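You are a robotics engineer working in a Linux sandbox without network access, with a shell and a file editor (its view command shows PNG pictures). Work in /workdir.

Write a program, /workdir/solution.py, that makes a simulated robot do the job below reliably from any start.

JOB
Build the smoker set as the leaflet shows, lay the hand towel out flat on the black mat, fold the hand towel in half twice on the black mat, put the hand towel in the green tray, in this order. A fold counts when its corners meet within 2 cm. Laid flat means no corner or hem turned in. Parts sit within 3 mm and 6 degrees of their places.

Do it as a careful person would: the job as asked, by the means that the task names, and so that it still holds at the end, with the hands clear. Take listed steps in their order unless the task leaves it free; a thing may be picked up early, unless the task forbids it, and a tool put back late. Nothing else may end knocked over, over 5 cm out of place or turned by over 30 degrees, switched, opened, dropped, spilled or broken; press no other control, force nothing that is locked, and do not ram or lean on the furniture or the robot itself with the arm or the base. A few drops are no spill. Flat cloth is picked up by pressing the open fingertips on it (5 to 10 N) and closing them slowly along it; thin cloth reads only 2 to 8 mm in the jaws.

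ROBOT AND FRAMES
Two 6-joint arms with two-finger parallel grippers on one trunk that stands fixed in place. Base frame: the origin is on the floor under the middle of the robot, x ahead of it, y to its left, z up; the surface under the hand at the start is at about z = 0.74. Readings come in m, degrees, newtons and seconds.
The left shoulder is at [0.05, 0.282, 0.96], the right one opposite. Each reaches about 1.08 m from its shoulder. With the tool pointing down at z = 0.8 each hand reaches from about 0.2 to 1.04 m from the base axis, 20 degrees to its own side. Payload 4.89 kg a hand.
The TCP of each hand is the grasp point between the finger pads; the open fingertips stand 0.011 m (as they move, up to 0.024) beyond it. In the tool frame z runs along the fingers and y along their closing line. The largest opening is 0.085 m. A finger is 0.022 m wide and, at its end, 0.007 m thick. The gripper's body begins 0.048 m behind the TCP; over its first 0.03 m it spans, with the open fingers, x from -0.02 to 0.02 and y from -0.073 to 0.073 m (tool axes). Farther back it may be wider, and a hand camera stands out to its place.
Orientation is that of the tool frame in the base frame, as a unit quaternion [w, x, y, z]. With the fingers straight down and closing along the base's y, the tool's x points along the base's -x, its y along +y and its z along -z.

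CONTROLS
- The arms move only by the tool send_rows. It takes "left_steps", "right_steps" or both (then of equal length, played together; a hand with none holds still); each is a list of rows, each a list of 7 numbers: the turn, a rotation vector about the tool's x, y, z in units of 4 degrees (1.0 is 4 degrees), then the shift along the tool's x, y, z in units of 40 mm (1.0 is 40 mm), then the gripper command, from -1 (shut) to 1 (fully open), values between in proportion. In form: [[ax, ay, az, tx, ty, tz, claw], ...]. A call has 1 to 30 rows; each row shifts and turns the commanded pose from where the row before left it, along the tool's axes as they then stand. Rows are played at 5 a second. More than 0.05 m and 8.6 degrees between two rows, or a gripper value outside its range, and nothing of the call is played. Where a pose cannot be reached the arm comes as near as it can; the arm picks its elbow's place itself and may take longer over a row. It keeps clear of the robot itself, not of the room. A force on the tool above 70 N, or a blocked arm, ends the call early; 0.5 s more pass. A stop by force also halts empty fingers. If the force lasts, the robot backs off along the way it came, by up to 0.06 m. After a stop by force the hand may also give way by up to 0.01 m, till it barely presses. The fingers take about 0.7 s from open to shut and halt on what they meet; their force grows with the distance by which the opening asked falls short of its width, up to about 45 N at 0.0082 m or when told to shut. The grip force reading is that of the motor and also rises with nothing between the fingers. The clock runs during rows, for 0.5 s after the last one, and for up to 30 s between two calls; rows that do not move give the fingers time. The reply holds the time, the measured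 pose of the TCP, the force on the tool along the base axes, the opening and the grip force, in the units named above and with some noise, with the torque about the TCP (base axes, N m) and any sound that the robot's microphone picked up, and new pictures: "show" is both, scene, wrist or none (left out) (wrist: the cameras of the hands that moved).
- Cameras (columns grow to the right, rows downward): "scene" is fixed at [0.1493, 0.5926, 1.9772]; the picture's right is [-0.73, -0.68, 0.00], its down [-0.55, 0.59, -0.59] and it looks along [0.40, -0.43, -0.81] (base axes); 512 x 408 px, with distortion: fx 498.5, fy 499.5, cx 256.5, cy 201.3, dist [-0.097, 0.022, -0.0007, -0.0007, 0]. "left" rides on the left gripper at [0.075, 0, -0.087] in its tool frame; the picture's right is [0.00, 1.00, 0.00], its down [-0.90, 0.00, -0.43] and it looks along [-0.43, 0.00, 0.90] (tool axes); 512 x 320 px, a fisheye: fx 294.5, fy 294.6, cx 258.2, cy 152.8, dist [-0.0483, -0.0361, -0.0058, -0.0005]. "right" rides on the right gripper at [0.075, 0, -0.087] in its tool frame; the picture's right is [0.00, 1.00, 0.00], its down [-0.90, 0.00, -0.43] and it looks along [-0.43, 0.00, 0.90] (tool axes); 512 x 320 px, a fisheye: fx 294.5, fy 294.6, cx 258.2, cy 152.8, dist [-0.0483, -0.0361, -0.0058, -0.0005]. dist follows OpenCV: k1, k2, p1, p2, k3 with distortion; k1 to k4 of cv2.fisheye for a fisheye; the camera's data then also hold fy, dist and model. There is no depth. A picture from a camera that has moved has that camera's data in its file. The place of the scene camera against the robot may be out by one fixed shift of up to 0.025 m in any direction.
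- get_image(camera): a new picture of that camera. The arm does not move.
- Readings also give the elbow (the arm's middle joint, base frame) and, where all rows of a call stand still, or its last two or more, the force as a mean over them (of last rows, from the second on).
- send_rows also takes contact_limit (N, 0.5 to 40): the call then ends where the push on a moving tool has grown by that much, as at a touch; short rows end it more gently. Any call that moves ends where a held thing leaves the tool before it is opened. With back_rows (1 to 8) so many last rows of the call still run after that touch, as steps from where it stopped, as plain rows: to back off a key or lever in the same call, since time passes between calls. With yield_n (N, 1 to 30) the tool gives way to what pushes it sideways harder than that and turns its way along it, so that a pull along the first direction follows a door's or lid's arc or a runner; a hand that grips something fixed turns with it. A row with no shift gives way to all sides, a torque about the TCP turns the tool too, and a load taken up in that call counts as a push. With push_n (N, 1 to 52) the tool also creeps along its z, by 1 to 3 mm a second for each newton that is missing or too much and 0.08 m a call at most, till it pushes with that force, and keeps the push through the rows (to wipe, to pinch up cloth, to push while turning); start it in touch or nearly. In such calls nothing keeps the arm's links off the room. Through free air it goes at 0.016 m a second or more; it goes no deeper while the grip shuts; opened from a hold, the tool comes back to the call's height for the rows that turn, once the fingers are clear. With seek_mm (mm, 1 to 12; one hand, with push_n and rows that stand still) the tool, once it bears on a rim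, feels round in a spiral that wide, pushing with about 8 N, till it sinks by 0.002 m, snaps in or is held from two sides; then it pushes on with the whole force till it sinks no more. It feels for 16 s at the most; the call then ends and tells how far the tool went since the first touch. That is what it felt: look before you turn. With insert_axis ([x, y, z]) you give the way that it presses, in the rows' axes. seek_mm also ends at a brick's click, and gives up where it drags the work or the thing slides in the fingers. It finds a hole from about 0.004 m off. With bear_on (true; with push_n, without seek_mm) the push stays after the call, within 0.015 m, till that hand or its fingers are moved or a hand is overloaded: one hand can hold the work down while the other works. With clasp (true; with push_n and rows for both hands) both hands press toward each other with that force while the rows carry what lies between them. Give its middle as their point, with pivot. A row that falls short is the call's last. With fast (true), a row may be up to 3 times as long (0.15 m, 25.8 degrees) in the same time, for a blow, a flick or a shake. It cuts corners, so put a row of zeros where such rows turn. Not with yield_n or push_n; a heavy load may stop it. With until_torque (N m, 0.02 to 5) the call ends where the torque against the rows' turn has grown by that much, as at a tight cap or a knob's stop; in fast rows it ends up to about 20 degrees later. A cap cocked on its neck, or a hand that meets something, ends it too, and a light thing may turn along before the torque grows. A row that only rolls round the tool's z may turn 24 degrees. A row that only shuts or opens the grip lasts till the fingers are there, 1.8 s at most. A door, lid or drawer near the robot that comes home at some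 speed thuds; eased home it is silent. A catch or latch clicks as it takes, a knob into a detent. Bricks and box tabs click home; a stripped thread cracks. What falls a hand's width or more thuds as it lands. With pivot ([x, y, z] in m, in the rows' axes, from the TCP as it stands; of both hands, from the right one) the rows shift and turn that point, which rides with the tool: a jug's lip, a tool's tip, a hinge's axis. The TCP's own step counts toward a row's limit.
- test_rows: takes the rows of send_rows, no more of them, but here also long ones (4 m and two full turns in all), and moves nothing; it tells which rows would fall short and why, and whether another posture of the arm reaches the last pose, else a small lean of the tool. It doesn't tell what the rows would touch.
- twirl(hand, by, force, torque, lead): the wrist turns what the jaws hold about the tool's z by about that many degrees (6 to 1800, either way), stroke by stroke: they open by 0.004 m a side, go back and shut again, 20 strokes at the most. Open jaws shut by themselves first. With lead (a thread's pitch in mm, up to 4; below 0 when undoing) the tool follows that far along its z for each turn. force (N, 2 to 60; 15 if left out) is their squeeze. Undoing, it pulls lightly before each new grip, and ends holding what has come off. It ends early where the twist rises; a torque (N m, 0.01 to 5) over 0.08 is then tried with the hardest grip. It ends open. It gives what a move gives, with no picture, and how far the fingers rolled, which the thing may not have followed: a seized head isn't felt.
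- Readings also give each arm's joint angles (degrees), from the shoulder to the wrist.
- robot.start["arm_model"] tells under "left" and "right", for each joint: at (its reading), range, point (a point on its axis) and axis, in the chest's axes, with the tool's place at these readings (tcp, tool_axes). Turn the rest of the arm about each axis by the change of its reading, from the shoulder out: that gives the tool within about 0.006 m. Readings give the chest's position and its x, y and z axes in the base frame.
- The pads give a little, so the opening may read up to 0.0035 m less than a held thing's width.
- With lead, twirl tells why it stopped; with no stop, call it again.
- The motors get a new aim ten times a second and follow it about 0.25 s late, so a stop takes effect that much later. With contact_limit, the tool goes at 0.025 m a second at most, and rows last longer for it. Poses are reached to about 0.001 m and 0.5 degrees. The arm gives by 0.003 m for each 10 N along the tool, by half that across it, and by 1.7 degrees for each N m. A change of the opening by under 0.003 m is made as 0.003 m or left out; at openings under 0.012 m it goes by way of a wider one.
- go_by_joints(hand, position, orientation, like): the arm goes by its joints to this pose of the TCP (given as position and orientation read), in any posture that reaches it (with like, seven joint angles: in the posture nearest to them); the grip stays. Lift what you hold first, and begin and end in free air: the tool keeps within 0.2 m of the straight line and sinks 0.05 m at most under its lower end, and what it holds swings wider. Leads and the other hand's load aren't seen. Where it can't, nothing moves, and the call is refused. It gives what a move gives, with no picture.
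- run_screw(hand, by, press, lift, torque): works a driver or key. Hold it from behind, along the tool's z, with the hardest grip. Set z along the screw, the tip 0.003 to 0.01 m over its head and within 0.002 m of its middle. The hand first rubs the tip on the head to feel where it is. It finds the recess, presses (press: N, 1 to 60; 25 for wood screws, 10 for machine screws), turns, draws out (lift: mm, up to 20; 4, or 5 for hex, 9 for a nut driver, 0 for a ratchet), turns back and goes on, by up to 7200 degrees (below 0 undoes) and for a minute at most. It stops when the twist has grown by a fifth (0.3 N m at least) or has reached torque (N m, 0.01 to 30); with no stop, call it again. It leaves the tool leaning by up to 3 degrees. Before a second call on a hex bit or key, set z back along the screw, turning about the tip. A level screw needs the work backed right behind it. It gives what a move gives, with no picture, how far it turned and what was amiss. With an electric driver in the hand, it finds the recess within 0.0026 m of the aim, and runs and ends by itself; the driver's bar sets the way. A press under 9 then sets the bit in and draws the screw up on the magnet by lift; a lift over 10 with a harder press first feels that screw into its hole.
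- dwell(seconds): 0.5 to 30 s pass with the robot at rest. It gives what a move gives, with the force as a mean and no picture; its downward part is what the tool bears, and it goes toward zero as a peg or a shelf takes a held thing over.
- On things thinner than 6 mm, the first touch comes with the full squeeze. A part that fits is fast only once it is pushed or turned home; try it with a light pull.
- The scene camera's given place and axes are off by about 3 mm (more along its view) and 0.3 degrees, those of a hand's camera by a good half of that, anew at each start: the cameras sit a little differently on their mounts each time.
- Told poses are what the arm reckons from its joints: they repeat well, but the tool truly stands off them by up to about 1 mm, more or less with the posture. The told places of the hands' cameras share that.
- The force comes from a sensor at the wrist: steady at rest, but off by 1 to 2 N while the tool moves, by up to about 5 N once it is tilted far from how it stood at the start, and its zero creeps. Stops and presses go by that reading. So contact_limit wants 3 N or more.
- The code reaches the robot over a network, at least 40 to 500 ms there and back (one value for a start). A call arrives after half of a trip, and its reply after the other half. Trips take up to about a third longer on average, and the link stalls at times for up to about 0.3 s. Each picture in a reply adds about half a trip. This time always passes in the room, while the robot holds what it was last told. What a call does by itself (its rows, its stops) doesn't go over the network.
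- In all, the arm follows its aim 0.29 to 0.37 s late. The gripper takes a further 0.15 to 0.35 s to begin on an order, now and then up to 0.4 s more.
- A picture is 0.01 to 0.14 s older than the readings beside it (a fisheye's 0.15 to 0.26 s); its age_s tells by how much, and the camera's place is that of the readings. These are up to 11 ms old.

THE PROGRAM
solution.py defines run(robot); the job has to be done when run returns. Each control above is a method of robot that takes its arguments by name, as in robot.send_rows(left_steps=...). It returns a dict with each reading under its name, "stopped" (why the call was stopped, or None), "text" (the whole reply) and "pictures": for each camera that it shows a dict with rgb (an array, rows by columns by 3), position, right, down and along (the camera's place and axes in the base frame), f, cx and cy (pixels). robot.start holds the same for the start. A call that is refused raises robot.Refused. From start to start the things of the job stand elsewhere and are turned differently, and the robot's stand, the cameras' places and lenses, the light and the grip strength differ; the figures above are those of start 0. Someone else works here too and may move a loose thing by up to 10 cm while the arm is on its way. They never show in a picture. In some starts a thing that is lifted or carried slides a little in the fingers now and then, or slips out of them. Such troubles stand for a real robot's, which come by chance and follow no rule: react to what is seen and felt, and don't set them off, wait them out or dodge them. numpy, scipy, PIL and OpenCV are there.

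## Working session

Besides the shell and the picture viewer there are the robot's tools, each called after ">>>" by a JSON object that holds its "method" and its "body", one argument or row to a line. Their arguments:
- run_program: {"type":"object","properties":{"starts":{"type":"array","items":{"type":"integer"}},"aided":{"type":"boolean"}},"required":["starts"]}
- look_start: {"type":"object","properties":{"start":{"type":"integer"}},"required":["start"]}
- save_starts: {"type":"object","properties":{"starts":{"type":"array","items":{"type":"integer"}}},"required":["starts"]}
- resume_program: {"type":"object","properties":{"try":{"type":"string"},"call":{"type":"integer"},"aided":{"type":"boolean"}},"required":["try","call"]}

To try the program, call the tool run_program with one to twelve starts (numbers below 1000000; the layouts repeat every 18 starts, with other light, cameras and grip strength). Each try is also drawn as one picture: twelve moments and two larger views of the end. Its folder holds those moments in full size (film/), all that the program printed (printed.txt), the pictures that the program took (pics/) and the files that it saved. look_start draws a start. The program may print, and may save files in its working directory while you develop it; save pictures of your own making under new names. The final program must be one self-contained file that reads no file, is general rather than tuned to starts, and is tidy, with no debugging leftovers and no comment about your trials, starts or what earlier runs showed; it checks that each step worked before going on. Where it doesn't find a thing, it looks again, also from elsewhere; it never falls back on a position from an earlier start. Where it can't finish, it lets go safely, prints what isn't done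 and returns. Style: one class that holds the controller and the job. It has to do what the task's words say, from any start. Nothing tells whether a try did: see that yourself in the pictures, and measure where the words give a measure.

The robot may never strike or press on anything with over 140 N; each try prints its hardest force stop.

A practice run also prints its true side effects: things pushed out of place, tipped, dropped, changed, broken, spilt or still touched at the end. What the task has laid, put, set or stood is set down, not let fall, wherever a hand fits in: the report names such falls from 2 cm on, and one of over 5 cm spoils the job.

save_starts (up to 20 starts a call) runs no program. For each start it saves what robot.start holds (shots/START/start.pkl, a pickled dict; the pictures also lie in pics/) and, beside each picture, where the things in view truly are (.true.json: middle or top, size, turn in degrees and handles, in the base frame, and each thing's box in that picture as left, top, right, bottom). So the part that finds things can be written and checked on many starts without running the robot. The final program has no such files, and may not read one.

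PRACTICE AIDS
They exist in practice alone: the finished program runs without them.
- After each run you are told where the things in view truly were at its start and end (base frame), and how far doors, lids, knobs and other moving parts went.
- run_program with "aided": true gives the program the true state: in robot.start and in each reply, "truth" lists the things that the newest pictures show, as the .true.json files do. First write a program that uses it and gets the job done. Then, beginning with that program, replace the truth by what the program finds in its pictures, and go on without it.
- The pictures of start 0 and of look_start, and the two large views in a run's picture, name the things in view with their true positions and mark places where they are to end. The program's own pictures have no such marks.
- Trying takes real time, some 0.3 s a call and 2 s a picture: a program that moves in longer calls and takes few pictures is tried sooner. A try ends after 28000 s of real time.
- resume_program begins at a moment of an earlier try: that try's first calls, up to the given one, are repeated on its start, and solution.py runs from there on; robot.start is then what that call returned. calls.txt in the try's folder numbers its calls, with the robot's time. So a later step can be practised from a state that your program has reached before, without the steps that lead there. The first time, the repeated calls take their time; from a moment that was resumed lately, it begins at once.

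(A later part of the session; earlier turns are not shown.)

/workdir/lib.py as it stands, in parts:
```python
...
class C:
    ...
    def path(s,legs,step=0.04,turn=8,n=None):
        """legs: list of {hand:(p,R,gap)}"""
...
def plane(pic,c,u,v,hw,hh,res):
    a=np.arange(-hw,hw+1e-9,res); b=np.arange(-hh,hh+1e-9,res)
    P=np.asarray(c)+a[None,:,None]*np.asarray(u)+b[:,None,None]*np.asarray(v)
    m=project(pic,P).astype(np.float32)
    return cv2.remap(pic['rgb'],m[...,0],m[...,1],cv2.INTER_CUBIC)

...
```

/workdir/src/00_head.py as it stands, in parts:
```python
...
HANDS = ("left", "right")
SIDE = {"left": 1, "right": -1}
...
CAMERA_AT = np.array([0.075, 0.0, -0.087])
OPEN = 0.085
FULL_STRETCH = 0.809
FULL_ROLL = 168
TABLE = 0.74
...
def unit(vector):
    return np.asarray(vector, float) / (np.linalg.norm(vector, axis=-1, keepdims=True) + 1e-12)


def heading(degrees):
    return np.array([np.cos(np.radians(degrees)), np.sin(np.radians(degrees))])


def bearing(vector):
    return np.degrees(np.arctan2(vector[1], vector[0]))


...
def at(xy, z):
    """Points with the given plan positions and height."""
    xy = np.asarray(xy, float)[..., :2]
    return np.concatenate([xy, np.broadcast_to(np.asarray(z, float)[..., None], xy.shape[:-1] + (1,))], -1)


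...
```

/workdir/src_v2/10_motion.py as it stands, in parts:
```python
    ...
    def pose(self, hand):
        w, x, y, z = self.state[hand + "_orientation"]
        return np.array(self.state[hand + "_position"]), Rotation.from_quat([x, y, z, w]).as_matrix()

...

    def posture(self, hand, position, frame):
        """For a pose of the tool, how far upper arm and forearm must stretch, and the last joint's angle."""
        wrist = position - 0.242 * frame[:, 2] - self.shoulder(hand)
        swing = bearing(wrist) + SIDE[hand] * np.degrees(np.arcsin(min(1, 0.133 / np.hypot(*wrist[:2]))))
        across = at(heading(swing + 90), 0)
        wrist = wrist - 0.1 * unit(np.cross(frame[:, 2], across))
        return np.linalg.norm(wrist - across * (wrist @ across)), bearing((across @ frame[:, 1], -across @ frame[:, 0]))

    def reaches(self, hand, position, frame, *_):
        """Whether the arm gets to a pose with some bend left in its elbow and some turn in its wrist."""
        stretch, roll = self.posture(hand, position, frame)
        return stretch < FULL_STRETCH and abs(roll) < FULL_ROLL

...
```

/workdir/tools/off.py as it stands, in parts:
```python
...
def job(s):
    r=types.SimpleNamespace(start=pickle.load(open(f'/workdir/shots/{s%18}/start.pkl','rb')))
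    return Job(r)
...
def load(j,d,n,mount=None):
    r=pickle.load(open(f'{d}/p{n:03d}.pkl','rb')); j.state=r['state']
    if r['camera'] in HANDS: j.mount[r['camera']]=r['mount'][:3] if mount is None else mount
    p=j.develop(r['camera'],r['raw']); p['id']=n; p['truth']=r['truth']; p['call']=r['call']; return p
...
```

```bash
cd /workdir; cp -r src src_v3; python3 - <<'EOF'
import re
p='/workdir/src/10_motion.py'; s=open(p).read()
old=s[s.index('    def posture('):s.index('    def reaches(')]
new='''    def wrist(self, hand, position, frame):
        """The three wrist joints, from the tool's side on, and the level direction across the arm's plane."""
        last = position - 0.242 * frame[:, 2]
        out = last - self.shoulder(hand)
        swing = bearing(out) + SIDE[hand] * np.degrees(np.arcsin(min(1, 0.133 / np.hypot(*out[:2]))))
        across = at(heading(swing + 90), 0)
        middle = last - 0.1 * unit(np.cross(frame[:, 2], across))
        return last, middle, middle + 0.133 * SIDE[hand] * across, across

    def posture(self, hand, position, frame):
        """For a pose of the tool, how far upper arm and forearm must stretch, and the last joint's angle."""
        *_, first, across = self.wrist(hand, position, frame)
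        return np.linalg.norm(first - self.shoulder(hand)), bearing((across @ frame[:, 1], -across @ frame[:, 0]))

    def arm_balls(self, hand, position, frame, *_):
        """Balls (x, y, z, radius) that cover an arm and its hand."""
        last, middle, first, across = self.wrist(hand, position, frame)
        shoulder, inward = self.shoulder(hand), -0.138 * SIDE[hand] * across
        stretch, line = np.linalg.norm(first - shoulder), unit(first - shoulder)
        along = min(UPPER_ARM, (UPPER_ARM ** 2 - FOREARM ** 2 + stretch ** 2) / (2 * stretch))
        elbow = shoulder + along * line + np.sqrt(UPPER_ARM ** 2 - along ** 2) * np.cross(line, across)
        tool = position + np.array([(0, 0, 0), (0, 0, -0.08), (0, 0.05, -0.05), (0, -0.05, -0.05), CAMERA_AT]) @ frame.T
        links = ((shoulder + inward, elbow + inward, 0.066), (elbow + inward, elbow, 0.06), (elbow, first, 0.045),
                 (first - inward / 7, middle, 0.045), (middle, last, 0.045), (last - 0.02 * frame[:, 2], tool[1], 0.05),
                 (tool[2], tool[3], 0.025), (tool[0], tool[1], 0.02), (tool[4], tool[1], 0.03))
        return np.concatenate([np.linspace([*start, radius], [*end, radius], 9) for start, end, radius in links])

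    def arms_apart(self, poses):
        """The least distance between the arms, with the hands at {hand: (position, axes)} or where they are."""
        left, right = (self.arm_balls(hand, *(poses.get(hand) or self.pose(hand))) for hand in HANDS)
        return (np.linalg.norm(left[:, None, :3] - right[:, :3], axis=-1) - left[:, None, 3] - right[:, 3]).min()

'''
s=s.replace(old,new); open(p,'w').write(s)
p='/workdir/src/00_head.py'; s=open(p).read()
s=s.replace("FULL_STRETCH = 0.809\n","UPPER_ARM, FOREARM = 0.425, 0.392\nFULL_STRETCH = 0.809\n"); open(p,'w').write(s)
EOF
./build.sh; python3 - <<'EOF'
import sys,time; sys.path.insert(0,'/workdir/tools')
from off import *
j=job(0); res=[]
for d in sorted(glob.glob('/workdir/runs/01[01]_start*')):
    for f in sorted(glob.glob(d+'/p*.pkl'))[1::1]:
        r=pickle.load(open(f,'rb')); j.state=r['state']
        e=j.arm_balls('right',*j.pose('right'))[18,:3]-j.state['right_elbow']
        res.append((j.arms_apart({}),d.split('/')[-1],f[-7:-4],np.linalg.norm(e),np.round(j.pose('left')[0],2),np.round(j.pose('right')[0],2)))
res.sort(key=lambda r:r[0]); print('elbow err',np.percentile([r[3] for r in res],[50,99,100]))
seen=set()
for r in res[:120]:
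    k=(r[1],round(r[0],2))
    if k not in seen: seen.add(k); print('%.3f'%r[0],*r[1:3],*r[4:])
t=time.time(); [j.arms_apart({}) for _ in range(100)]; print((time.time()-t)*10,'ms')
EOF
```

```text
elbow err [0.00674193 0.00756701 0.00784888]
-0.018 011_start19 139 [ 0.54 -0.04  0.88] [ 0.43 -0.06  0.88]
-0.012 011_start19 130 [ 0.66 -0.01  0.9 ] [ 0.54 -0.09  0.91]
-0.004 011_start26 108 [0.58 0.19 0.9 ] [0.5  0.11 0.93]
-0.004 011_start19 141 [0.59 0.03 1.02] [ 0.48 -0.05  1.02]
-0.002 011_start30 127 [0.52 0.02 0.85] [ 0.68 -0.    0.85]
-0.000 011_start35 183 [ 0.62 -0.01  0.92] [ 0.8  -0.01  0.92]
0.002 011_start32 173 [ 0.82 -0.08  0.84] [ 0.68 -0.13  0.84]
0.005 010_start15 134 [0.73 0.23 0.85] [0.57 0.16 0.85]
0.007 011_start19 181 [0.46 0.16 0.84] [0.58 0.06 0.84]
0.007 011_start25 132 [ 0.63 -0.    0.84] [ 0.49 -0.07  0.84]
0.008 011_start35 177 [0.62 0.   0.84] [0.81 0.   0.84]
0.009 011_start23 128 [0.55 0.07 0.85] [0.71 0.03 0.84]
0.012 011_start26 104 [0.58 0.22 0.84] [0.47 0.11 0.84]
0.012 011_start22 165 [0.58 0.27 0.85] [0.69 0.15 0.85]
0.014 011_start18 153 [0.69 0.08 0.85] [ 0.63 -0.07  0.85]
0.015 010_start14 127 [ 0.82 -0.13  0.85] [ 0.67 -0.18  0.85]
0.016 011_start19 137 [ 0.55 -0.03  0.84] [ 0.42 -0.09  0.84]
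0.017 011_start31 212 [0.65 0.18 0.85] [0.56 0.05 0.85]
0.018 011_start35 181 [ 0.61 -0.    0.84] [ 0.81 -0.    0.84]
0.019 010_start16 077 [0.46 0.59 0.81] [0.47 0.3  0.78]
0.021 011_start23 124 [0.67 0.05 0.84] [ 0.52 -0.03  0.85]
0.023 011_start32 169 [ 0.81 -0.11  0.84] [ 0.66 -0.13  0.84]
0.025 011_start26 118 [0.66 0.21 0.84] [0.61 0.05 0.84]
0.026 010_start16 151 [0.47 0.56 0.78] [0.47 0.32 0.78]
0.026 011_start31 216 [0.68 0.18 0.84] [0.56 0.06 0.85]
0.028 010_start2 102 [0.71 0.01 0.84] [ 0.74 -0.13  0.85]
0.033 010_start5 128 [0.65 0.11 0.85] [ 0.66 -0.03  0.85]
0.036 011_start34 135 [0.48 0.56 0.77] [0.48 0.33 0.78]
0.037 010_start5 136 [0.64 0.25 0.85] [0.67 0.1  0.85]
0.037 011_start26 167 [0.57 0.01 0.84] [ 0.52 -0.12  0.85]
0.037 011_start19 189 [0.46 0.11 0.85] [0.65 0.09 0.85]
0.039 010_start12 211 [0.66 0.03 0.85] [ 0.62 -0.11  0.85]
0.040 010_start16 097 [0.48 0.56 0.78] [0.48 0.32 0.78]
0.042 010_start3 087 [0.61 0.08 0.85] [ 0.56 -0.06  0.84]
0.047 011_start23 075 [0.76 0.19 0.84] [0.55 0.12 0.84]
0.048 010_start15 097 [0.74 0.13 0.85] [0.52 0.08 0.85]
0.049 011_start22 194 [0.58 0.28 0.84] [0.56 0.11 0.84]
0.051 011_start35 130 [0.72 0.17 0.84] [0.84 0.03 0.84]
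0.052 011_start31 090 [0.66 0.13 0.84] [ 0.67 -0.02  0.84]
0.053 010_start6 089 [0.48 0.15 0.85] [ 0.49 -0.02  0.85]
0.055 011_start34 174 [0.7  0.46 0.84] [0.47 0.42 0.85]
0.056 010_start8 116 [0.55 0.13 0.84] [ 0.59 -0.04  0.85]
0.4278135299682617 ms
```

```bash
cd /workdir; for f in runs/009_start* runs/01[01]_start*; do awk -v f=$(basename $f) '/^BUILT/{exit} /^PLAN/{p=$2} /left the tool|leaves the tool|slipped|thud/{print f,p,substr($0,1,60),substr($0,index($0,"stopped"),110)} /^SLIDE/{print f,$0}' $f/log.txt; done | cut -c1-220; echo; for f in runs/01[01]_start*; do awk -v f=$(basename $f) '/^BUILT/{b=1} /^STEP/{p=$2} b&&/left the tool|leaves the tool|slipped|held thing/{print f,p,substr($0,1,130)}' $f/log.txt; done | cut -c1-170 | head -20; cat tools/dry.py
```

```text
009_start5 glass  #39 t 68.0 14  r [0.7207, -0.2987, 0.8729] F[0.2, -0.1, 0.6 stopped in row 5 (right hand): the held thing left the tool; the commanded pose is now the measured one {'stop
009_start8 basket  #87 t 152.4 17  r [0.6142, -0.2991, 0.9266] F[0.3, -0.1, 0. stopped in row 8 (right hand): the held thing left the tool; the commanded pose is now the measured one {'hear
010_start0 SLIDE tin -0.5 0.4 0.4
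010_start0 SLIDE tin -1.0 0.39 0.39
010_start0 SLIDE tin -2.0 0.41 0.41
010_start12 SLIDE dish -1.5 0.61 0.61
010_start12 SLIDE dish -1.5 0.6 0.6
010_start12 SLIDE dish -1.0 0.57 0.57
010_start12 SLIDE dish -0.5 0.58 0.58
010_start12 SLIDE dish -1.5 0.6 0.6
010_start12 SLIDE dish -1.0 0.58 0.58
010_start12 SLIDE dish 0.0 0.54 0.54
010_start12 SLIDE dish -1.0 0.57 0.57
010_start12 SLIDE dish -0.5 0.56 0.56
010_start12 SLIDE dish -1.0 0.58 0.58
010_start12 SLIDE dish 0.5 0.58 0.58
010_start12 SLIDE dish 0.0 0.56 0.56
010_start12 SLIDE dish -0.5 0.57 0.57
010_start12 SLIDE dish -0.5 0.57 0.57
010_start12 SLIDE dish -0.5 0.53 0.53
010_start12 SLIDE dish -0.5 0.59 0.59
010_start12 SLIDE dish -0.5 0.59 0.59
010_start12 SLIDE dish -1.0 0.61 0.61
010_start12 SLIDE dish -1.0 0.59 0.59
010_start12 SLIDE dish -0.5 0.59 0.59
010_start12 SLIDE dish -0.5 0.54 0.54
010_start12 SLIDE dish -0.5 0.55 0.55
010_start12 SLIDE dish -0.5 0.51 0.51
010_start12 SLIDE dish 0.0 0.52 0.52
010_start12 SLIDE dish -0.5 0.54 0.54
010_start12 SLIDE dish -1.0 0.58 0.58
010_start12 SLIDE dish -1.0 0.55 0.55
010_start12 SLIDE dish -1.5 0.58 0.58
010_start12 SLIDE dish -1.5 0.59 0.59
010_start12 SLIDE dish -1.0 0.59 0.59
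010_start12 SLIDE dish 0.0 0.61 0.61
010_start12 SLIDE dish 0.0 0.58 0.58
010_start12 SLIDE dish -1.0 0.58 0.58
010_start12 SLIDE dish -0.5 0.58 0.58
010_start12 SLIDE dish -1.0 0.55 0.55
010_start12 dish  #517 t 1081.4 2  l [0.6174, 0.1447, 0.7841] F[0.0, -0.4, -1 stopped in row 2 (left hand): the held thing left the tool; the commanded pose is now the   rt5
010_start4 coaster  #25 t 49.1 21  r [0.7865, -0.0691, 0.8011] F[-0.2, -0.1, 0. stopped in row 21 (right hand): the held thing left the tool; the commanded pose is now th  rt9
010_start4 SLIDE dish -0.5 0.45 0.45
010_start4 SLIDE dish -1.5 0.46 0.46
010_start4 SLIDE dish -0.5 0.47 0.47
010_start4 SLIDE dish 1.5 0.46 0.46
010_start4 SLIDE dish -1.5 0.47 0.47
010_start4 SLIDE dish 1.0 0.44 0.44
010_start4 SLIDE dish -2.0 0.46 0.46
010_start4 SLIDE dish 1.5 0.44 0.44
010_start4 SLIDE dish 1.5 0.44 0.44
010_start4 SLIDE dish 1.0 0.45 0.45
010_start4 SLIDE dish 3.0 0.49 0.46
010_start4 SLIDE dish 2.0 0.47 0.46
010_start4 SLIDE dish 3.5 0.47 0.44
010_start4 SLIDE dish 3.5 0.48 0.46
010_start4 SLIDE dish 3.5 0.44 0.4
010_start4 SLIDE dish 1.5 0.5 0.5
010_start4 SLIDE dish 3.5 0.51 0.47
010_start4 SLIDE dish 3.5 0.52 0.49
010_start4 SLIDE dish 2.0 0.52 0.52
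010_start4 SLIDE dish -0.5 0.47 0.47
010_start4 SLIDE dish -1.5 0.46 0.46
010_start5 tin  #281 t 619.8 2  l [0.7716, 0.21, 0.7802] F[-0.2, 0.6, -1.0] stopped in row 2 (right hand): the held thing left the tool; the commanded pose is now the  rt5
010_start5 tin  #294 t 636.1 2  l [0.7667, 0.212, 0.7805] F[0.5, 0.7, -1.6] stopped in row 2 (right hand): the held thing left the tool; the commanded pose is now the  rt6
010_start5 tin  #364 t 778.5 18  l [0.6226, 0.1208, 0.8575] F[0.7, 0.9, -1. stopped in row 9 (left hand): the held thing left the tool; the commanded pose is now the   rt11
010_start5 tin  #390 t 834.1 14  l [0.6241, 0.2029, 1.0674] F[0.3, 1.4, -1. stopped in row 12 (right hand): the held thing left the tool; the commanded pose is now th  rt10
010_start8 top  #70 t 139.8 27  r [0.6032, -0.2168, 0.8711] F[0.3, -0.2, -0 stopped in row 17 (right hand): the held thing left the tool; the commanded pose is now th  rt8
011_start18 SLIDE tin 4.5 0.42 0.42
011_start18 SLIDE tin 1.0 0.45 0.45
011_start18 SLIDE tin 4.5 0.42 0.42
011_start18 SLIDE tin 1.0 0.44 0.44
011_start18 SLIDE tin 1.0 0.44 0.44
011_start18 SLIDE tin 0.0 0.49 0.49
011_start18 SLIDE tin 0.0 0.47 0.47
011_start18 SLIDE tin 0.0 0.46 0.46
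011_start18 SLIDE tin 0.5 0.48 0.48
011_start18 SLIDE tin 0.0 0.47 0.47
011_start18 SLIDE tin -0.5 0.47 0.47
011_start27 SLIDE tin 0.5 0.46 0.46
011_start27 SLIDE dish -2.0 0.54 0.54
011_start31 SLIDE top 3.5 0.47 0.39
011_start31 SLIDE top 3.0 0.46 0.4
011_start31 SLIDE top 3.5 0.46 0.39
011_start31 SLIDE top 3.5 0.46 0.41
011_start31 SLIDE top 3.0 0.46 0.41
011_start31 SLIDE top 3.5 0.48 0.42
011_start31 SLIDE top 3.0 0.5 0.44
011_start31 SLIDE top 3.0 0.46 0.39
011_start31 SLIDE top 3.0 0.47 0.41
011_start31 SLIDE top 3.0 0.5 0.44
011_start31 SLIDE lid -2.0 0.41 0.41
011_start31 SLIDE lid -1.0 0.42 0.42

010_start10 fold1  #231 t 515.9 21  l [0.4911, 0.1163, 0.8206] F[-0.5, -0.6, 0.0] g0.0035 r [0.4965, -0.1296, 0.8215] F[-1.2, 0.3, 0.2] g0.0 stopped
010_start10 lay  #349 t 796.7 22  l [0.6765, 0.0392, 0.8112] F[-0.3, -0.3, -0.3] g0.0 r [0.4979, -0.1142, 0.812] F[-1.3, 0.5, -1.3] g0.0035 stoppe
010_start14 lay  #415 t 958.1 18  l [0.8032, -0.0028, 0.9168] F[0.9, -0.1, -0.7] g0.0 r [0.695, -0.1536, 0.9158] F[-1.1, -0.1, -0.3] g0.0023 stopp
010_start15 fold1  #432 t 1081.8 2  l [0.8256, 0.1668, 0.7798] F[0.0, 0.0, -0.3] g0.0 r [0.8241, -0.0805, 0.7796] F[-0.5, 0.5, 0.4] g0.0029 stopped 
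010_start2 lay  #188 t 438.5 19  l [0.7899, 0.1092, 0.8241] F[-0.4, -0.5, -0.6] g0.004 r [0.797, -0.1159, 0.8245] F[-0.3, -0.1, -0.3] g0.0 stoppe
010_start3 fold1  #290 t 720.3 19  l [0.4678, 0.2159, 0.7786] F[-0.7, 1.5, 2.2] g0.0044 r [0.4698, -0.0288, 0.7769] F[0.8, 0.7, 1.4] g0.0 stopped i
010_start3 lay  #401 t 1029.4 11 {'push_n': 7} l [0.5639, 0.2107, 0.7729] F[0.5, -0.4, 2.7] g0.0 r [0.4864, -0.0149, 0.7696] F[-0.7, 0.4, 2.8] g0
010_start4 lay  #530 t 1126.9 20  l [0.7286, 0.2375, 0.8502] F[0.4, 0.1, 0.4] g0.0 r [0.6591, 0.0197, 0.8489] F[-1.0, 0.6, -0.3] g0.0048 stopped 
010_start4 fold1  #615 t 1327.2 2  l [0.8145, 0.2651, 0.7797] F[0.7, 0.5, 0.4] g0.0 r [0.8142, 0.0232, 0.78] F[-0.8, 0.7, -0.4] g0.0016 stopped in 
010_start6 fold1  #215 t 493.4 2  l [0.7332, 0.1711, 0.78] F[0.7, 0.8, -0.8] g0.0 r [0.7427, -0.0757, 0.7837] F[-0.7, 1.2, -0.4] g0.0025 stopped in
010_start6 fold1  #403 t 900.0 2  l [0.7112, 0.1717, 0.779] F[0.4, 0.9, -1.5] g0.002 r [0.7164, -0.0748, 0.7806] F[-1.2, 0.2, 0.3] g0.0 stopped in 
010_start8 lay  #230 t 494.7 2  l [0.6712, 0.121, 0.7819] F[-0.6, -0.4, -1.7] g0.0047 r [0.4834, -0.0183, 0.7825] F[1.2, 0.6, -1.1] g0.0 stopped 
010_start8 lay  #242 t 518.7 20  l [0.6734, 0.1208, 0.8498] F[-0.7, -1.2, -0.9] g0.0047 r [0.4942, -0.0023, 0.8506] F[0.7, 0.0, -1.0] g0.0 stoppe
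010_start8 fold1  #425 t 944.6 2  l [0.7427, 0.2223, 0.7792] F[-0.3, -1.1, -1.3] g0.0 r [0.7427, -0.0228, 0.7804] F[0.1, 0.3, -0.1] g0.0021 stopped
011_start18 lay  #559 t 1363.3 18  l [0.6589, 0.1384, 0.8462] F[0.0, -0.5, -1.0] g0.0 r [0.6849, -0.0684, 0.8456] F[-0.7, -0.8, -1.0] g0.0076 stop
011_start31 lay  #341 t 720.0 12  l [0.735, 0.1264, 0.8751] F[-0.1, -0.3, -0.2] g0.0031 stopped in row 9 (right hand): the held thing left the too
011_start31 lay  #579 t 1231.3 21  l [0.6641, 0.1715, 0.8376] F[-1.7, -0.7, -1.2] g0.0047 r [0.574, 0.0381, 0.8363] F[0.1, 1.2, -0.3] g0.0 stopped
011_start31 lay  #627 t 1358.5 2  l [0.8068, 0.0294, 0.7851] F[-0.9, -0.3, -0.9] g0.0 r [0.5906, -0.0793, 0.7804] F[-0.1, 0.7, -0.5] g0.0 stopped 
011_start34 fold1  #510 t 1287.4 2  l [0.7125, 0.5747, 0.7798] F[-0.2, -1.7, -0.9] g0.006 r [0.7155, 0.338, 0.7784] F[-0.1, 0.3, 0.6] g0.0 stopped i
"""kinematic dry run with a fake robot and true places"""
from off import *
import os,time,traceback
os.chdir('/tmp')
class Fake:
    Refused=Exception
    def __init__(s,start): s.start=start; s.st={k:v for k,v in start.items() if k!='pictures'}; s.t=0; s.width=0.004; s.bad={}
    def flag(s,k,v): s.bad[k]=v if k not in s.bad else min(s.bad[k],v)
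    def send_rows(s,**k):
        st=dict(s.st); st['stopped']=None; j=s.j; n=len(next(v for a,v in k.items() if 'steps' in a)); P={}
        for h in HANDS:
            w,x,y,z=st[h+'_orientation']; P[h]=[np.array(st[h+'_position']),Rotation.from_quat([x,y,z,w]),st[h+'_finger_gap']]
        for i in range(n):
            for h in HANDS:
                if h+'_steps' in k:
                    r=k[h+'_steps'][i]; p,R,_=P[h]
                    assert np.linalg.norm(r[:3])*4<=8.6 and np.linalg.norm(r[3:6])*0.04<=0.05,r
                    p=p+R.apply(np.array(r[3:6])*0.04); R=R*Rotation.from_rotvec(np.radians(np.array(r[:3])*4)); g=max((r[6]+1)/2*OPEN,s.width if r[6]<-0.999 else 0); P[h]=[p,R,g]
                    a,b=j.posture(h,p,R.as_matrix())
                    if a>0.812: s.flag((j.stage,h,'reach',[f.name for f in traceback.extract_stack()][-3]),-round(float(a),3))
                    if abs(b)>172: s.flag((j.stage,h,'roll'),-round(abs(b)))
                    if j.stage not in PARTS:
                        c=j.hand_clearance(p,R.as_matrix(),g)
                        if c<0.006: s.flag((j.stage,h,'clear'),round(float(c),3))
            A,B=(P[h][0]+P[h][1].apply(hand_points(P[h][2])) for h in HANDS); d=np.linalg.norm(A[:,None]-B,axis=-1).min()
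            if d<0.03: s.flag((j.stage,'hands'),round(d,3))
            if k.get('contact_limit')==3 and np.linalg.norm((P['left'][0]-P['right'][0]))>0.256: st['stopped']='contact'; break
        for h in HANDS:
            x,y,z,w=P[h][1].as_quat(); st[h+'_orientation']=[w,x,y,z]; st[h+'_position']=P[h][0]; st[h+'_finger_gap']=P[h][2]
        s.t+=n*0.2+0.8; s.st=st; return st
class J(Job):
    stage=None
    def snap(s,c): return {'tool':s.pose(c)}
    def measure(s,*a): return True
    def calibrate(s):
        for yaw in(-60,20,100): p=s.close_look(s.top_of('board'),yaw,0.2)
        return True
    def read_tin(s):
        for yaw in(-120,0,120): p=s.close_look(s.places['tin'][:3]+0.022*UP,yaw,0.2,42); print('<%d %.2f>'%(s.yaw_of(p['tool'][1]),p['tool'][0][2]-0.74),end='')
    def place_part(s,name): s.stage=name; s.robot.width=PARTS[name]['width']; super().place_part(name); s.stage='push'
    def take(s,name,frame): print(name,round(s.yaw_of(frame)),round(np.degrees(frame[2,0])),end=' '); return super().take(name,frame)
    def towel_still_there(s,*a): return True
    def find_towel(s,*a): return s.fake
def rect(j,c,size,yaw=0):
    o=np.concatenate([np.linspace(a,b,int(np.linalg.norm(b-a)/0.002),endpoint=False) for a,b in zip(*(lambda k:(k,np.roll(k,-1,0)))(np.array([(1,-1),(1,1),(-1,1),(-1,-1)])*size/2))])@axes(yaw)+c
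    return dict(outline=o,area=np.prod(size),centre=c,body=plan_grid(c,np.array(size)/2,0.006,yaw).reshape(-1,2),whole=True)
for s in map(int,sys.argv[1:]):
    j0=job(s); f=Fake(j0.state); j=J(f); f.j=j; T=truth(s); t0=time.time()
    j.mat=np.array(T['black mat']['top'][:2]); j.mat_yaw=0.0; j.table_near=-0.195; j.table_left=0.47
    v=np.arange(-1,0.6,0.004); j.stands=(v,np.where((v>-0.29)&(v<0.14),0.173,9.0))
    for n,m in {**FULL,'tray':'green tray'}.items():
        t=T.get(m) or dict(centre=j.mat+[0.17,0.32],yaw=0); j.places[n]=np.array([*t['centre'][:2],0.74,t['yaw'] if n in('board','stone','tin','tray') else 0.0])
    print('\n==',s,end=' ')
    try:
        (j.build_smoker() if not os.environ.get('NOPARTS') else [j.places.pop(n) for n in FULL]); print('sim',round(f.t),'cpu',round(time.time()-t0)); f.width=0.004
        j.v=dict(lay_bite=(0.03,0.006,0.0),lay_lean=38,lay_gap=0.026,bite=(0.05,0.007,1.0),short=0.05,gap=0.045,rest=0.007,skew=0.007,lane=0.02,off=0.0,reach=0.025,pitch=30)
        heap=rect(j,np.array(T['hand towel']['centre'][:2]),np.array([0.15,0.17]),20)
        j.stage='look'; j.fake=heap; j.look_at_towel(heap['centre'])
        j.stage='drag'; j.drag_towel(heap,[]); j.stage='trail'; j.take_a_corner(heap,np.zeros(2),['left'],[]); j.trail_towel()
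        j.stage='look'; j.look_at_towel(j.mat)
        j.stage='lay'; flat=rect(j,j.on_mat(-0.01,0),np.array([0.275,0.277])); j.hang_and_lay(flat,j.choose_pair(flat,0,[]),[])
        j.stage='look'; j.look_at_towel(j.mat)
        j.stage='fold1'; print(j.fold_over(flat,j.towel_rectangle(flat),-heading(0),HANDS,0.004),end=' ')
        j.stage='look'; half=rect(j,j.on_mat(-0.08,0),np.array([0.136,0.277])); j.look_at_towel(half['centre'])
        j.stage='close'; j.look({h:j.view_pose(h,at(j.on_mat(-0.148,0.138*SIDE[h]),0.75),0.17,-35*SIDE[h],42) for h in HANDS},0.14); j.stage='nudge'; j.nudge({h:(j.on_mat(-0.12,0.11*SIDE[h]),np.array([0.01,0]),0.01) for h in HANDS},3)
        j.stage='fold2'; print(j.fold_over(half,j.towel_rectangle(half),heading(90),['left'],0.008),end=' ')
        j.stage='look'; q=rect(j,j.on_mat(-0.08,0.068),np.array([0.136,0.14])); j.look_at_towel(q['centre'])
        j.stage='tray'; print(j.move_folded(q,j.towel_rectangle(q),j.places['tray'][:2],wrap(j.places['tray'][3],90),0.002),end=' ')
        j.stage='look'; j.look_at_towel(j.places['tray'][:2]); j.stage='close'; j.look({'left':j.view_pose('left',at(j.places['tray'][:2]+[-0.07,0.07],0.75),0.17,-45,42)},0.14); j.stage='untray'; q=rect(j,j.places['tray'][:2],np.array([0.136,0.14]),j.places['tray'][3]); j.take_a_corner(q,np.zeros(2),['left'],[]); j.trail_towel()
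    except Exception: print(traceback.format_exc()[-500:])
    print('sim',round(f.t),f.bad)
```

```bash
cd /workdir; grep -E "^(DEPTH (tin)|SITS tin|TIN|PLAN tin|MEASURE tin)" runs/011_start18/log.txt | cut -c1-150 | awk 'NR<9||/SITS|PLAN/'; echo; grep -E "^(DEPTH top|SITS (top|glass)|PLAN top)" runs/011_start31/log.txt | cut -c1-120; awk '/PLAN top/{f=1} f&&/^ #/&&!/pic/{print; n++} n>7{exit}' runs/011_start31/log.txt | cut -c1-110
```

```text
PLAN tin [(140, 0.0), (40, 0.0)]
MEASURE tin pic [51, 52] True [0.6723, -0.5744, 0.74, 0.0] moved [1.5, 0.4, 0.0] 0.52 TRUE ([0.673, -0.575], 0.74, 80.0, 0)
TIN 55 78.0 TRUE ([0.673, -0.575], 0.74, 80.0, 0)
PLAN tin [(-142, 0.0), (40, 0.0)]
MEASURE tin pic [56] True [0.6731, -0.5744, 0.74, 78.0] moved [0.8, 0.0, 0.0] 0.60 TRUE ([0.673, -0.575], 0.74, 80.0, 0)
DEPTH tin [0.0, 0.0] 7.1 7.0 [0.0, -1.2, 0.4] [0.14, -0.01, -0.02]
DEPTH tin [0.0, 0.0] 5.71 7.0 [1.1, 0.5, -1.7] [0.15, -0.14, -0.01]
DEPTH tin [0.0, 0.0] 7.0 7.0 [-0.4, -1.0, -0.1] [0.13, -0.03, 0.0]
PLAN tin [(-142, 0.0), (40, 0.0)]
PLAN tin [(-141, 0.0), (40, 0.0)]
PLAN tin [(-141, 0.0), (40, 0.0)]
PLAN tin [(-141, 0.0), (40, 0.0)]
SITS tin [-0.87, -0.92, 0.0] 0.07

SITS glass [-0.15, -0.75, 0.0] 0.0
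PLAN top [(-20, 0.0), (0, 0.0)]
PLAN top [(-20, 0.0), (0, 0.0)]
DEPTH top [0.0, 0.0] 3.9 8.0 [-0.1, -0.7, 1.2] [0.12, -0.01, 0.02]
DEPTH top [0.0, 0.0] 4.0 8.0 [0.4, 0.6, 0.2] [-0.08, 0.03, 0.02]
DEPTH top [0.0, 0.0] 3.9 8.0 [0.2, -0.3, 0.7] [0.02, 0.0, 0.01]
DEPTH top [-0.0, 0.0] 3.8 8.0 [0.5, -0.1, 0.7] [0.03, 0.02, 0.0]
DEPTH top [-0.0, -0.0] 3.7 8.0 [0.1, 0.2, 1.0] [0.01, -0.02, 0.02]
DEPTH top [0.0, 0.0] 4.0 0.0 [-0.1, 0.2, 0.6] [-0.01, -0.06, 0.01]
DEPTH top [0.0, 0.0] 4.2 0.0 [-0.1, -0.3, 0.5] [0.03, -0.08, 0.01]
DEPTH top [0.0, 0.0] 3.9 0.0 [0.5, 0.1, 0.5] [0.01, 0.04, 0.02]
DEPTH top [-0.0, 0.0] 4.0 0.0 [-0.5, 0.1, 0.4] [0.0, -0.05, 0.0]
DEPTH top [-0.0, -0.0] 4.0 0.0 [-0.1, 0.4, 0.5] [-0.06, -0.03, 0.02]
PLAN top [(-20, 0.0), (0, 0.0)]
PLAN top [(-20, 0.0), (0, 0.0)]
DEPTH top [0.0, 0.0] -0.2 8.0 [0.4, 0.2, 0.1] [-0.03, 0.04, 0.03]
SITS top [-0.97, -0.22, 0.0] 0.0
 #77 t 169.2 30  r [0.6802, -0.5095, 0.8706] F[0.3, -0.7, -0.5] g0.0853   rt8
 #78 t 171.3 7  r [0.6618, -0.5429, 0.8548] F[-0.1, 0.1, 0.6] g0.0853   rt3
 #80 t 177.6 27  r [0.7146, -0.5327, 0.8537] F[0.3, -0.1, 0.1] g0.0853   rt7
 #82 t 180.1 8  r [0.6888, -0.5365, 0.8085] F[0.6, -0.6, 0.9] g0.0632   rt2
 #84 t 181.9 5 {'contact_limit': 5} r [0.69, -0.5371, 0.7836] F[0.4, -0.1, 0.1] g0.0632   rt2
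 #85 t 184.9 8  r [0.6893, -0.5367, 0.7841] F[0.9, 0.1, -0.2] g0.0431   rt5
 #86 t 191.6 29  r [0.8122, -0.2902, 0.8963] F[0.7, -0.6, -0.8] g0.0428   rt13
 #88 t 193.4 5 {'contact_limit': 4} r [0.8133, -0.2907, 0.8798] F[0.2, -0.5, -1.0] g0.0428   rt3
```

```bash
cd /workdir; awk '/PLAN tin/{f=1} f{print} /SITS tin/{exit}' runs/011_start18/log.txt | grep -E "^(DEPTH|MEASURE (tin|board)|CAL|PLAN|FOUND)" | sed 's/moved.*TRUE/T/' | cut -c1-130 | tail -n +6 | head -48
```

```text
DEPTH tin [0.0, 0.0] 7.1 7.0 [0.0, -1.2, 0.4] [0.14, -0.01, -0.02]
DEPTH tin [0.0, 0.0] 5.71 7.0 [1.1, 0.5, -1.7] [0.15, -0.14, -0.01]
DEPTH tin [0.0, 0.0] 7.0 7.0 [-0.4, -1.0, -0.1] [0.13, -0.03, 0.0]
DEPTH tin [-0.0, 0.0] 7.11 7.0 [-0.1, -0.8, -0.3] [0.09, -0.03, -0.01]
DEPTH tin [-0.0, -0.0] 6.5 7.0 [-0.5, -0.9, 0.2] [0.09, -0.06, -0.03]
DEPTH tin [0.0, 0.0] 0.1 0.0 [0.0, -0.2, -0.5] [0.02, -0.02, -0.01]
MEASURE board pic [63] True [0.8433, -0.3197, 0.74, 80.075] T ([0.844, -0.32], 0.74, -100.0, 0)
MEASURE board pic [64] True [0.8433, -0.3197, 0.74, 80.375] T ([0.844, -0.32], 0.74, -100.0, 0)
MEASURE board pic [65] True [0.8433, -0.3196, 0.74, 80.45] T ([0.844, -0.32], 0.74, -100.0, 0)
CAL True [-0.97, 0.47, -0.25] [0.8432, -0.3196, 0.74, 80.375]
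PLAN tin [(-142, 0.0), (40, 0.0)]
MEASURE tin pic [66, 67] True [0.6741, -0.5728, 0.74, 78.0] T ([0.675, -0.573], 0.74, 80.0, 0)
PLAN tin [(-141, 0.0), (40, 0.0)]
MEASURE tin pic [71] True [0.6741, -0.573, 0.74, 79.0] T ([0.675, -0.573], 0.74, 80.0, 0)
MEASURE board pic [72] True [0.8432, -0.3189, 0.74, 80.675] T ([0.844, -0.32], 0.74, -100.0, 0)
DEPTH tin [0.0, 0.0] 6.7 7.0 [-0.4, -1.3, -0.3] [0.12, -0.04, -0.04]
DEPTH tin [0.0, 0.0] 6.1 7.0 [-0.3, -1.0, -0.4] [0.13, -0.05, -0.03]
DEPTH tin [0.0, 0.0] 6.9 7.0 [0.1, -0.7, -0.2] [0.1, 0.02, -0.02]
DEPTH tin [-0.0, 0.0] 6.7 7.0 [0.3, -1.2, 0.6] [0.2, 0.06, -0.02]
DEPTH tin [-0.0, -0.0] 6.9 7.0 [-0.6, -0.6, 0.1] [0.1, -0.06, -0.03]
DEPTH tin [0.0, 0.0] -0.1 0.0 [-0.4, -1.1, 0.4] [0.17, -0.07, -0.02]
MEASURE board pic [78] True [0.8434, -0.3198, 0.74, 80.375] T ([0.844, -0.32], 0.74, -100.0, 0)
MEASURE board pic [79] True [0.8431, -0.3196, 0.74, 80.375] T ([0.844, -0.32], 0.74, -100.0, 0)
MEASURE board pic [80] True [0.8437, -0.3195, 0.74, 80.225] T ([0.844, -0.32], 0.74, -100.0, 0)
CAL True [-1.03, 0.57, -0.38] [0.8434, -0.3196, 0.74, 80.35]
PLAN tin [(-141, 0.0), (40, 0.0)]
MEASURE tin pic [81, 82] True [0.674, -0.5726, 0.74, 79.0] T ([0.675, -0.572], 0.74, 80.0, 0)
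PLAN tin [(-141, 0.0), (40, 0.0)]
MEASURE tin pic [86] True [0.6743, -0.572, 0.74, 79.0] T ([0.675, -0.572], 0.74, 80.0, 0)
MEASURE board pic [87] True [0.8433, -0.3189, 0.74, 80.575] T ([0.844, -0.32], 0.74, -100.0, 0)
DEPTH tin [0.0, 0.0] 5.6 7.0 [0.1, 0.0, -0.7] [0.2, -0.06, -0.01]
DEPTH tin [0.0, 0.0] 0.1 7.0 [0.1, -0.5, 0.4] [0.08, 0.0, -0.01]
MEASURE board pic [89, 90] True [0.8435, -0.3192, 0.74, 80.275] T ([0.844, -0.32], 0.74, -100.0, 0)
MEASURE tin pic [89, 90] True [0.8289, -0.4001, 0.748, -99.65] T ([0.83, -0.4], 0.748, -100.0, 0)
```

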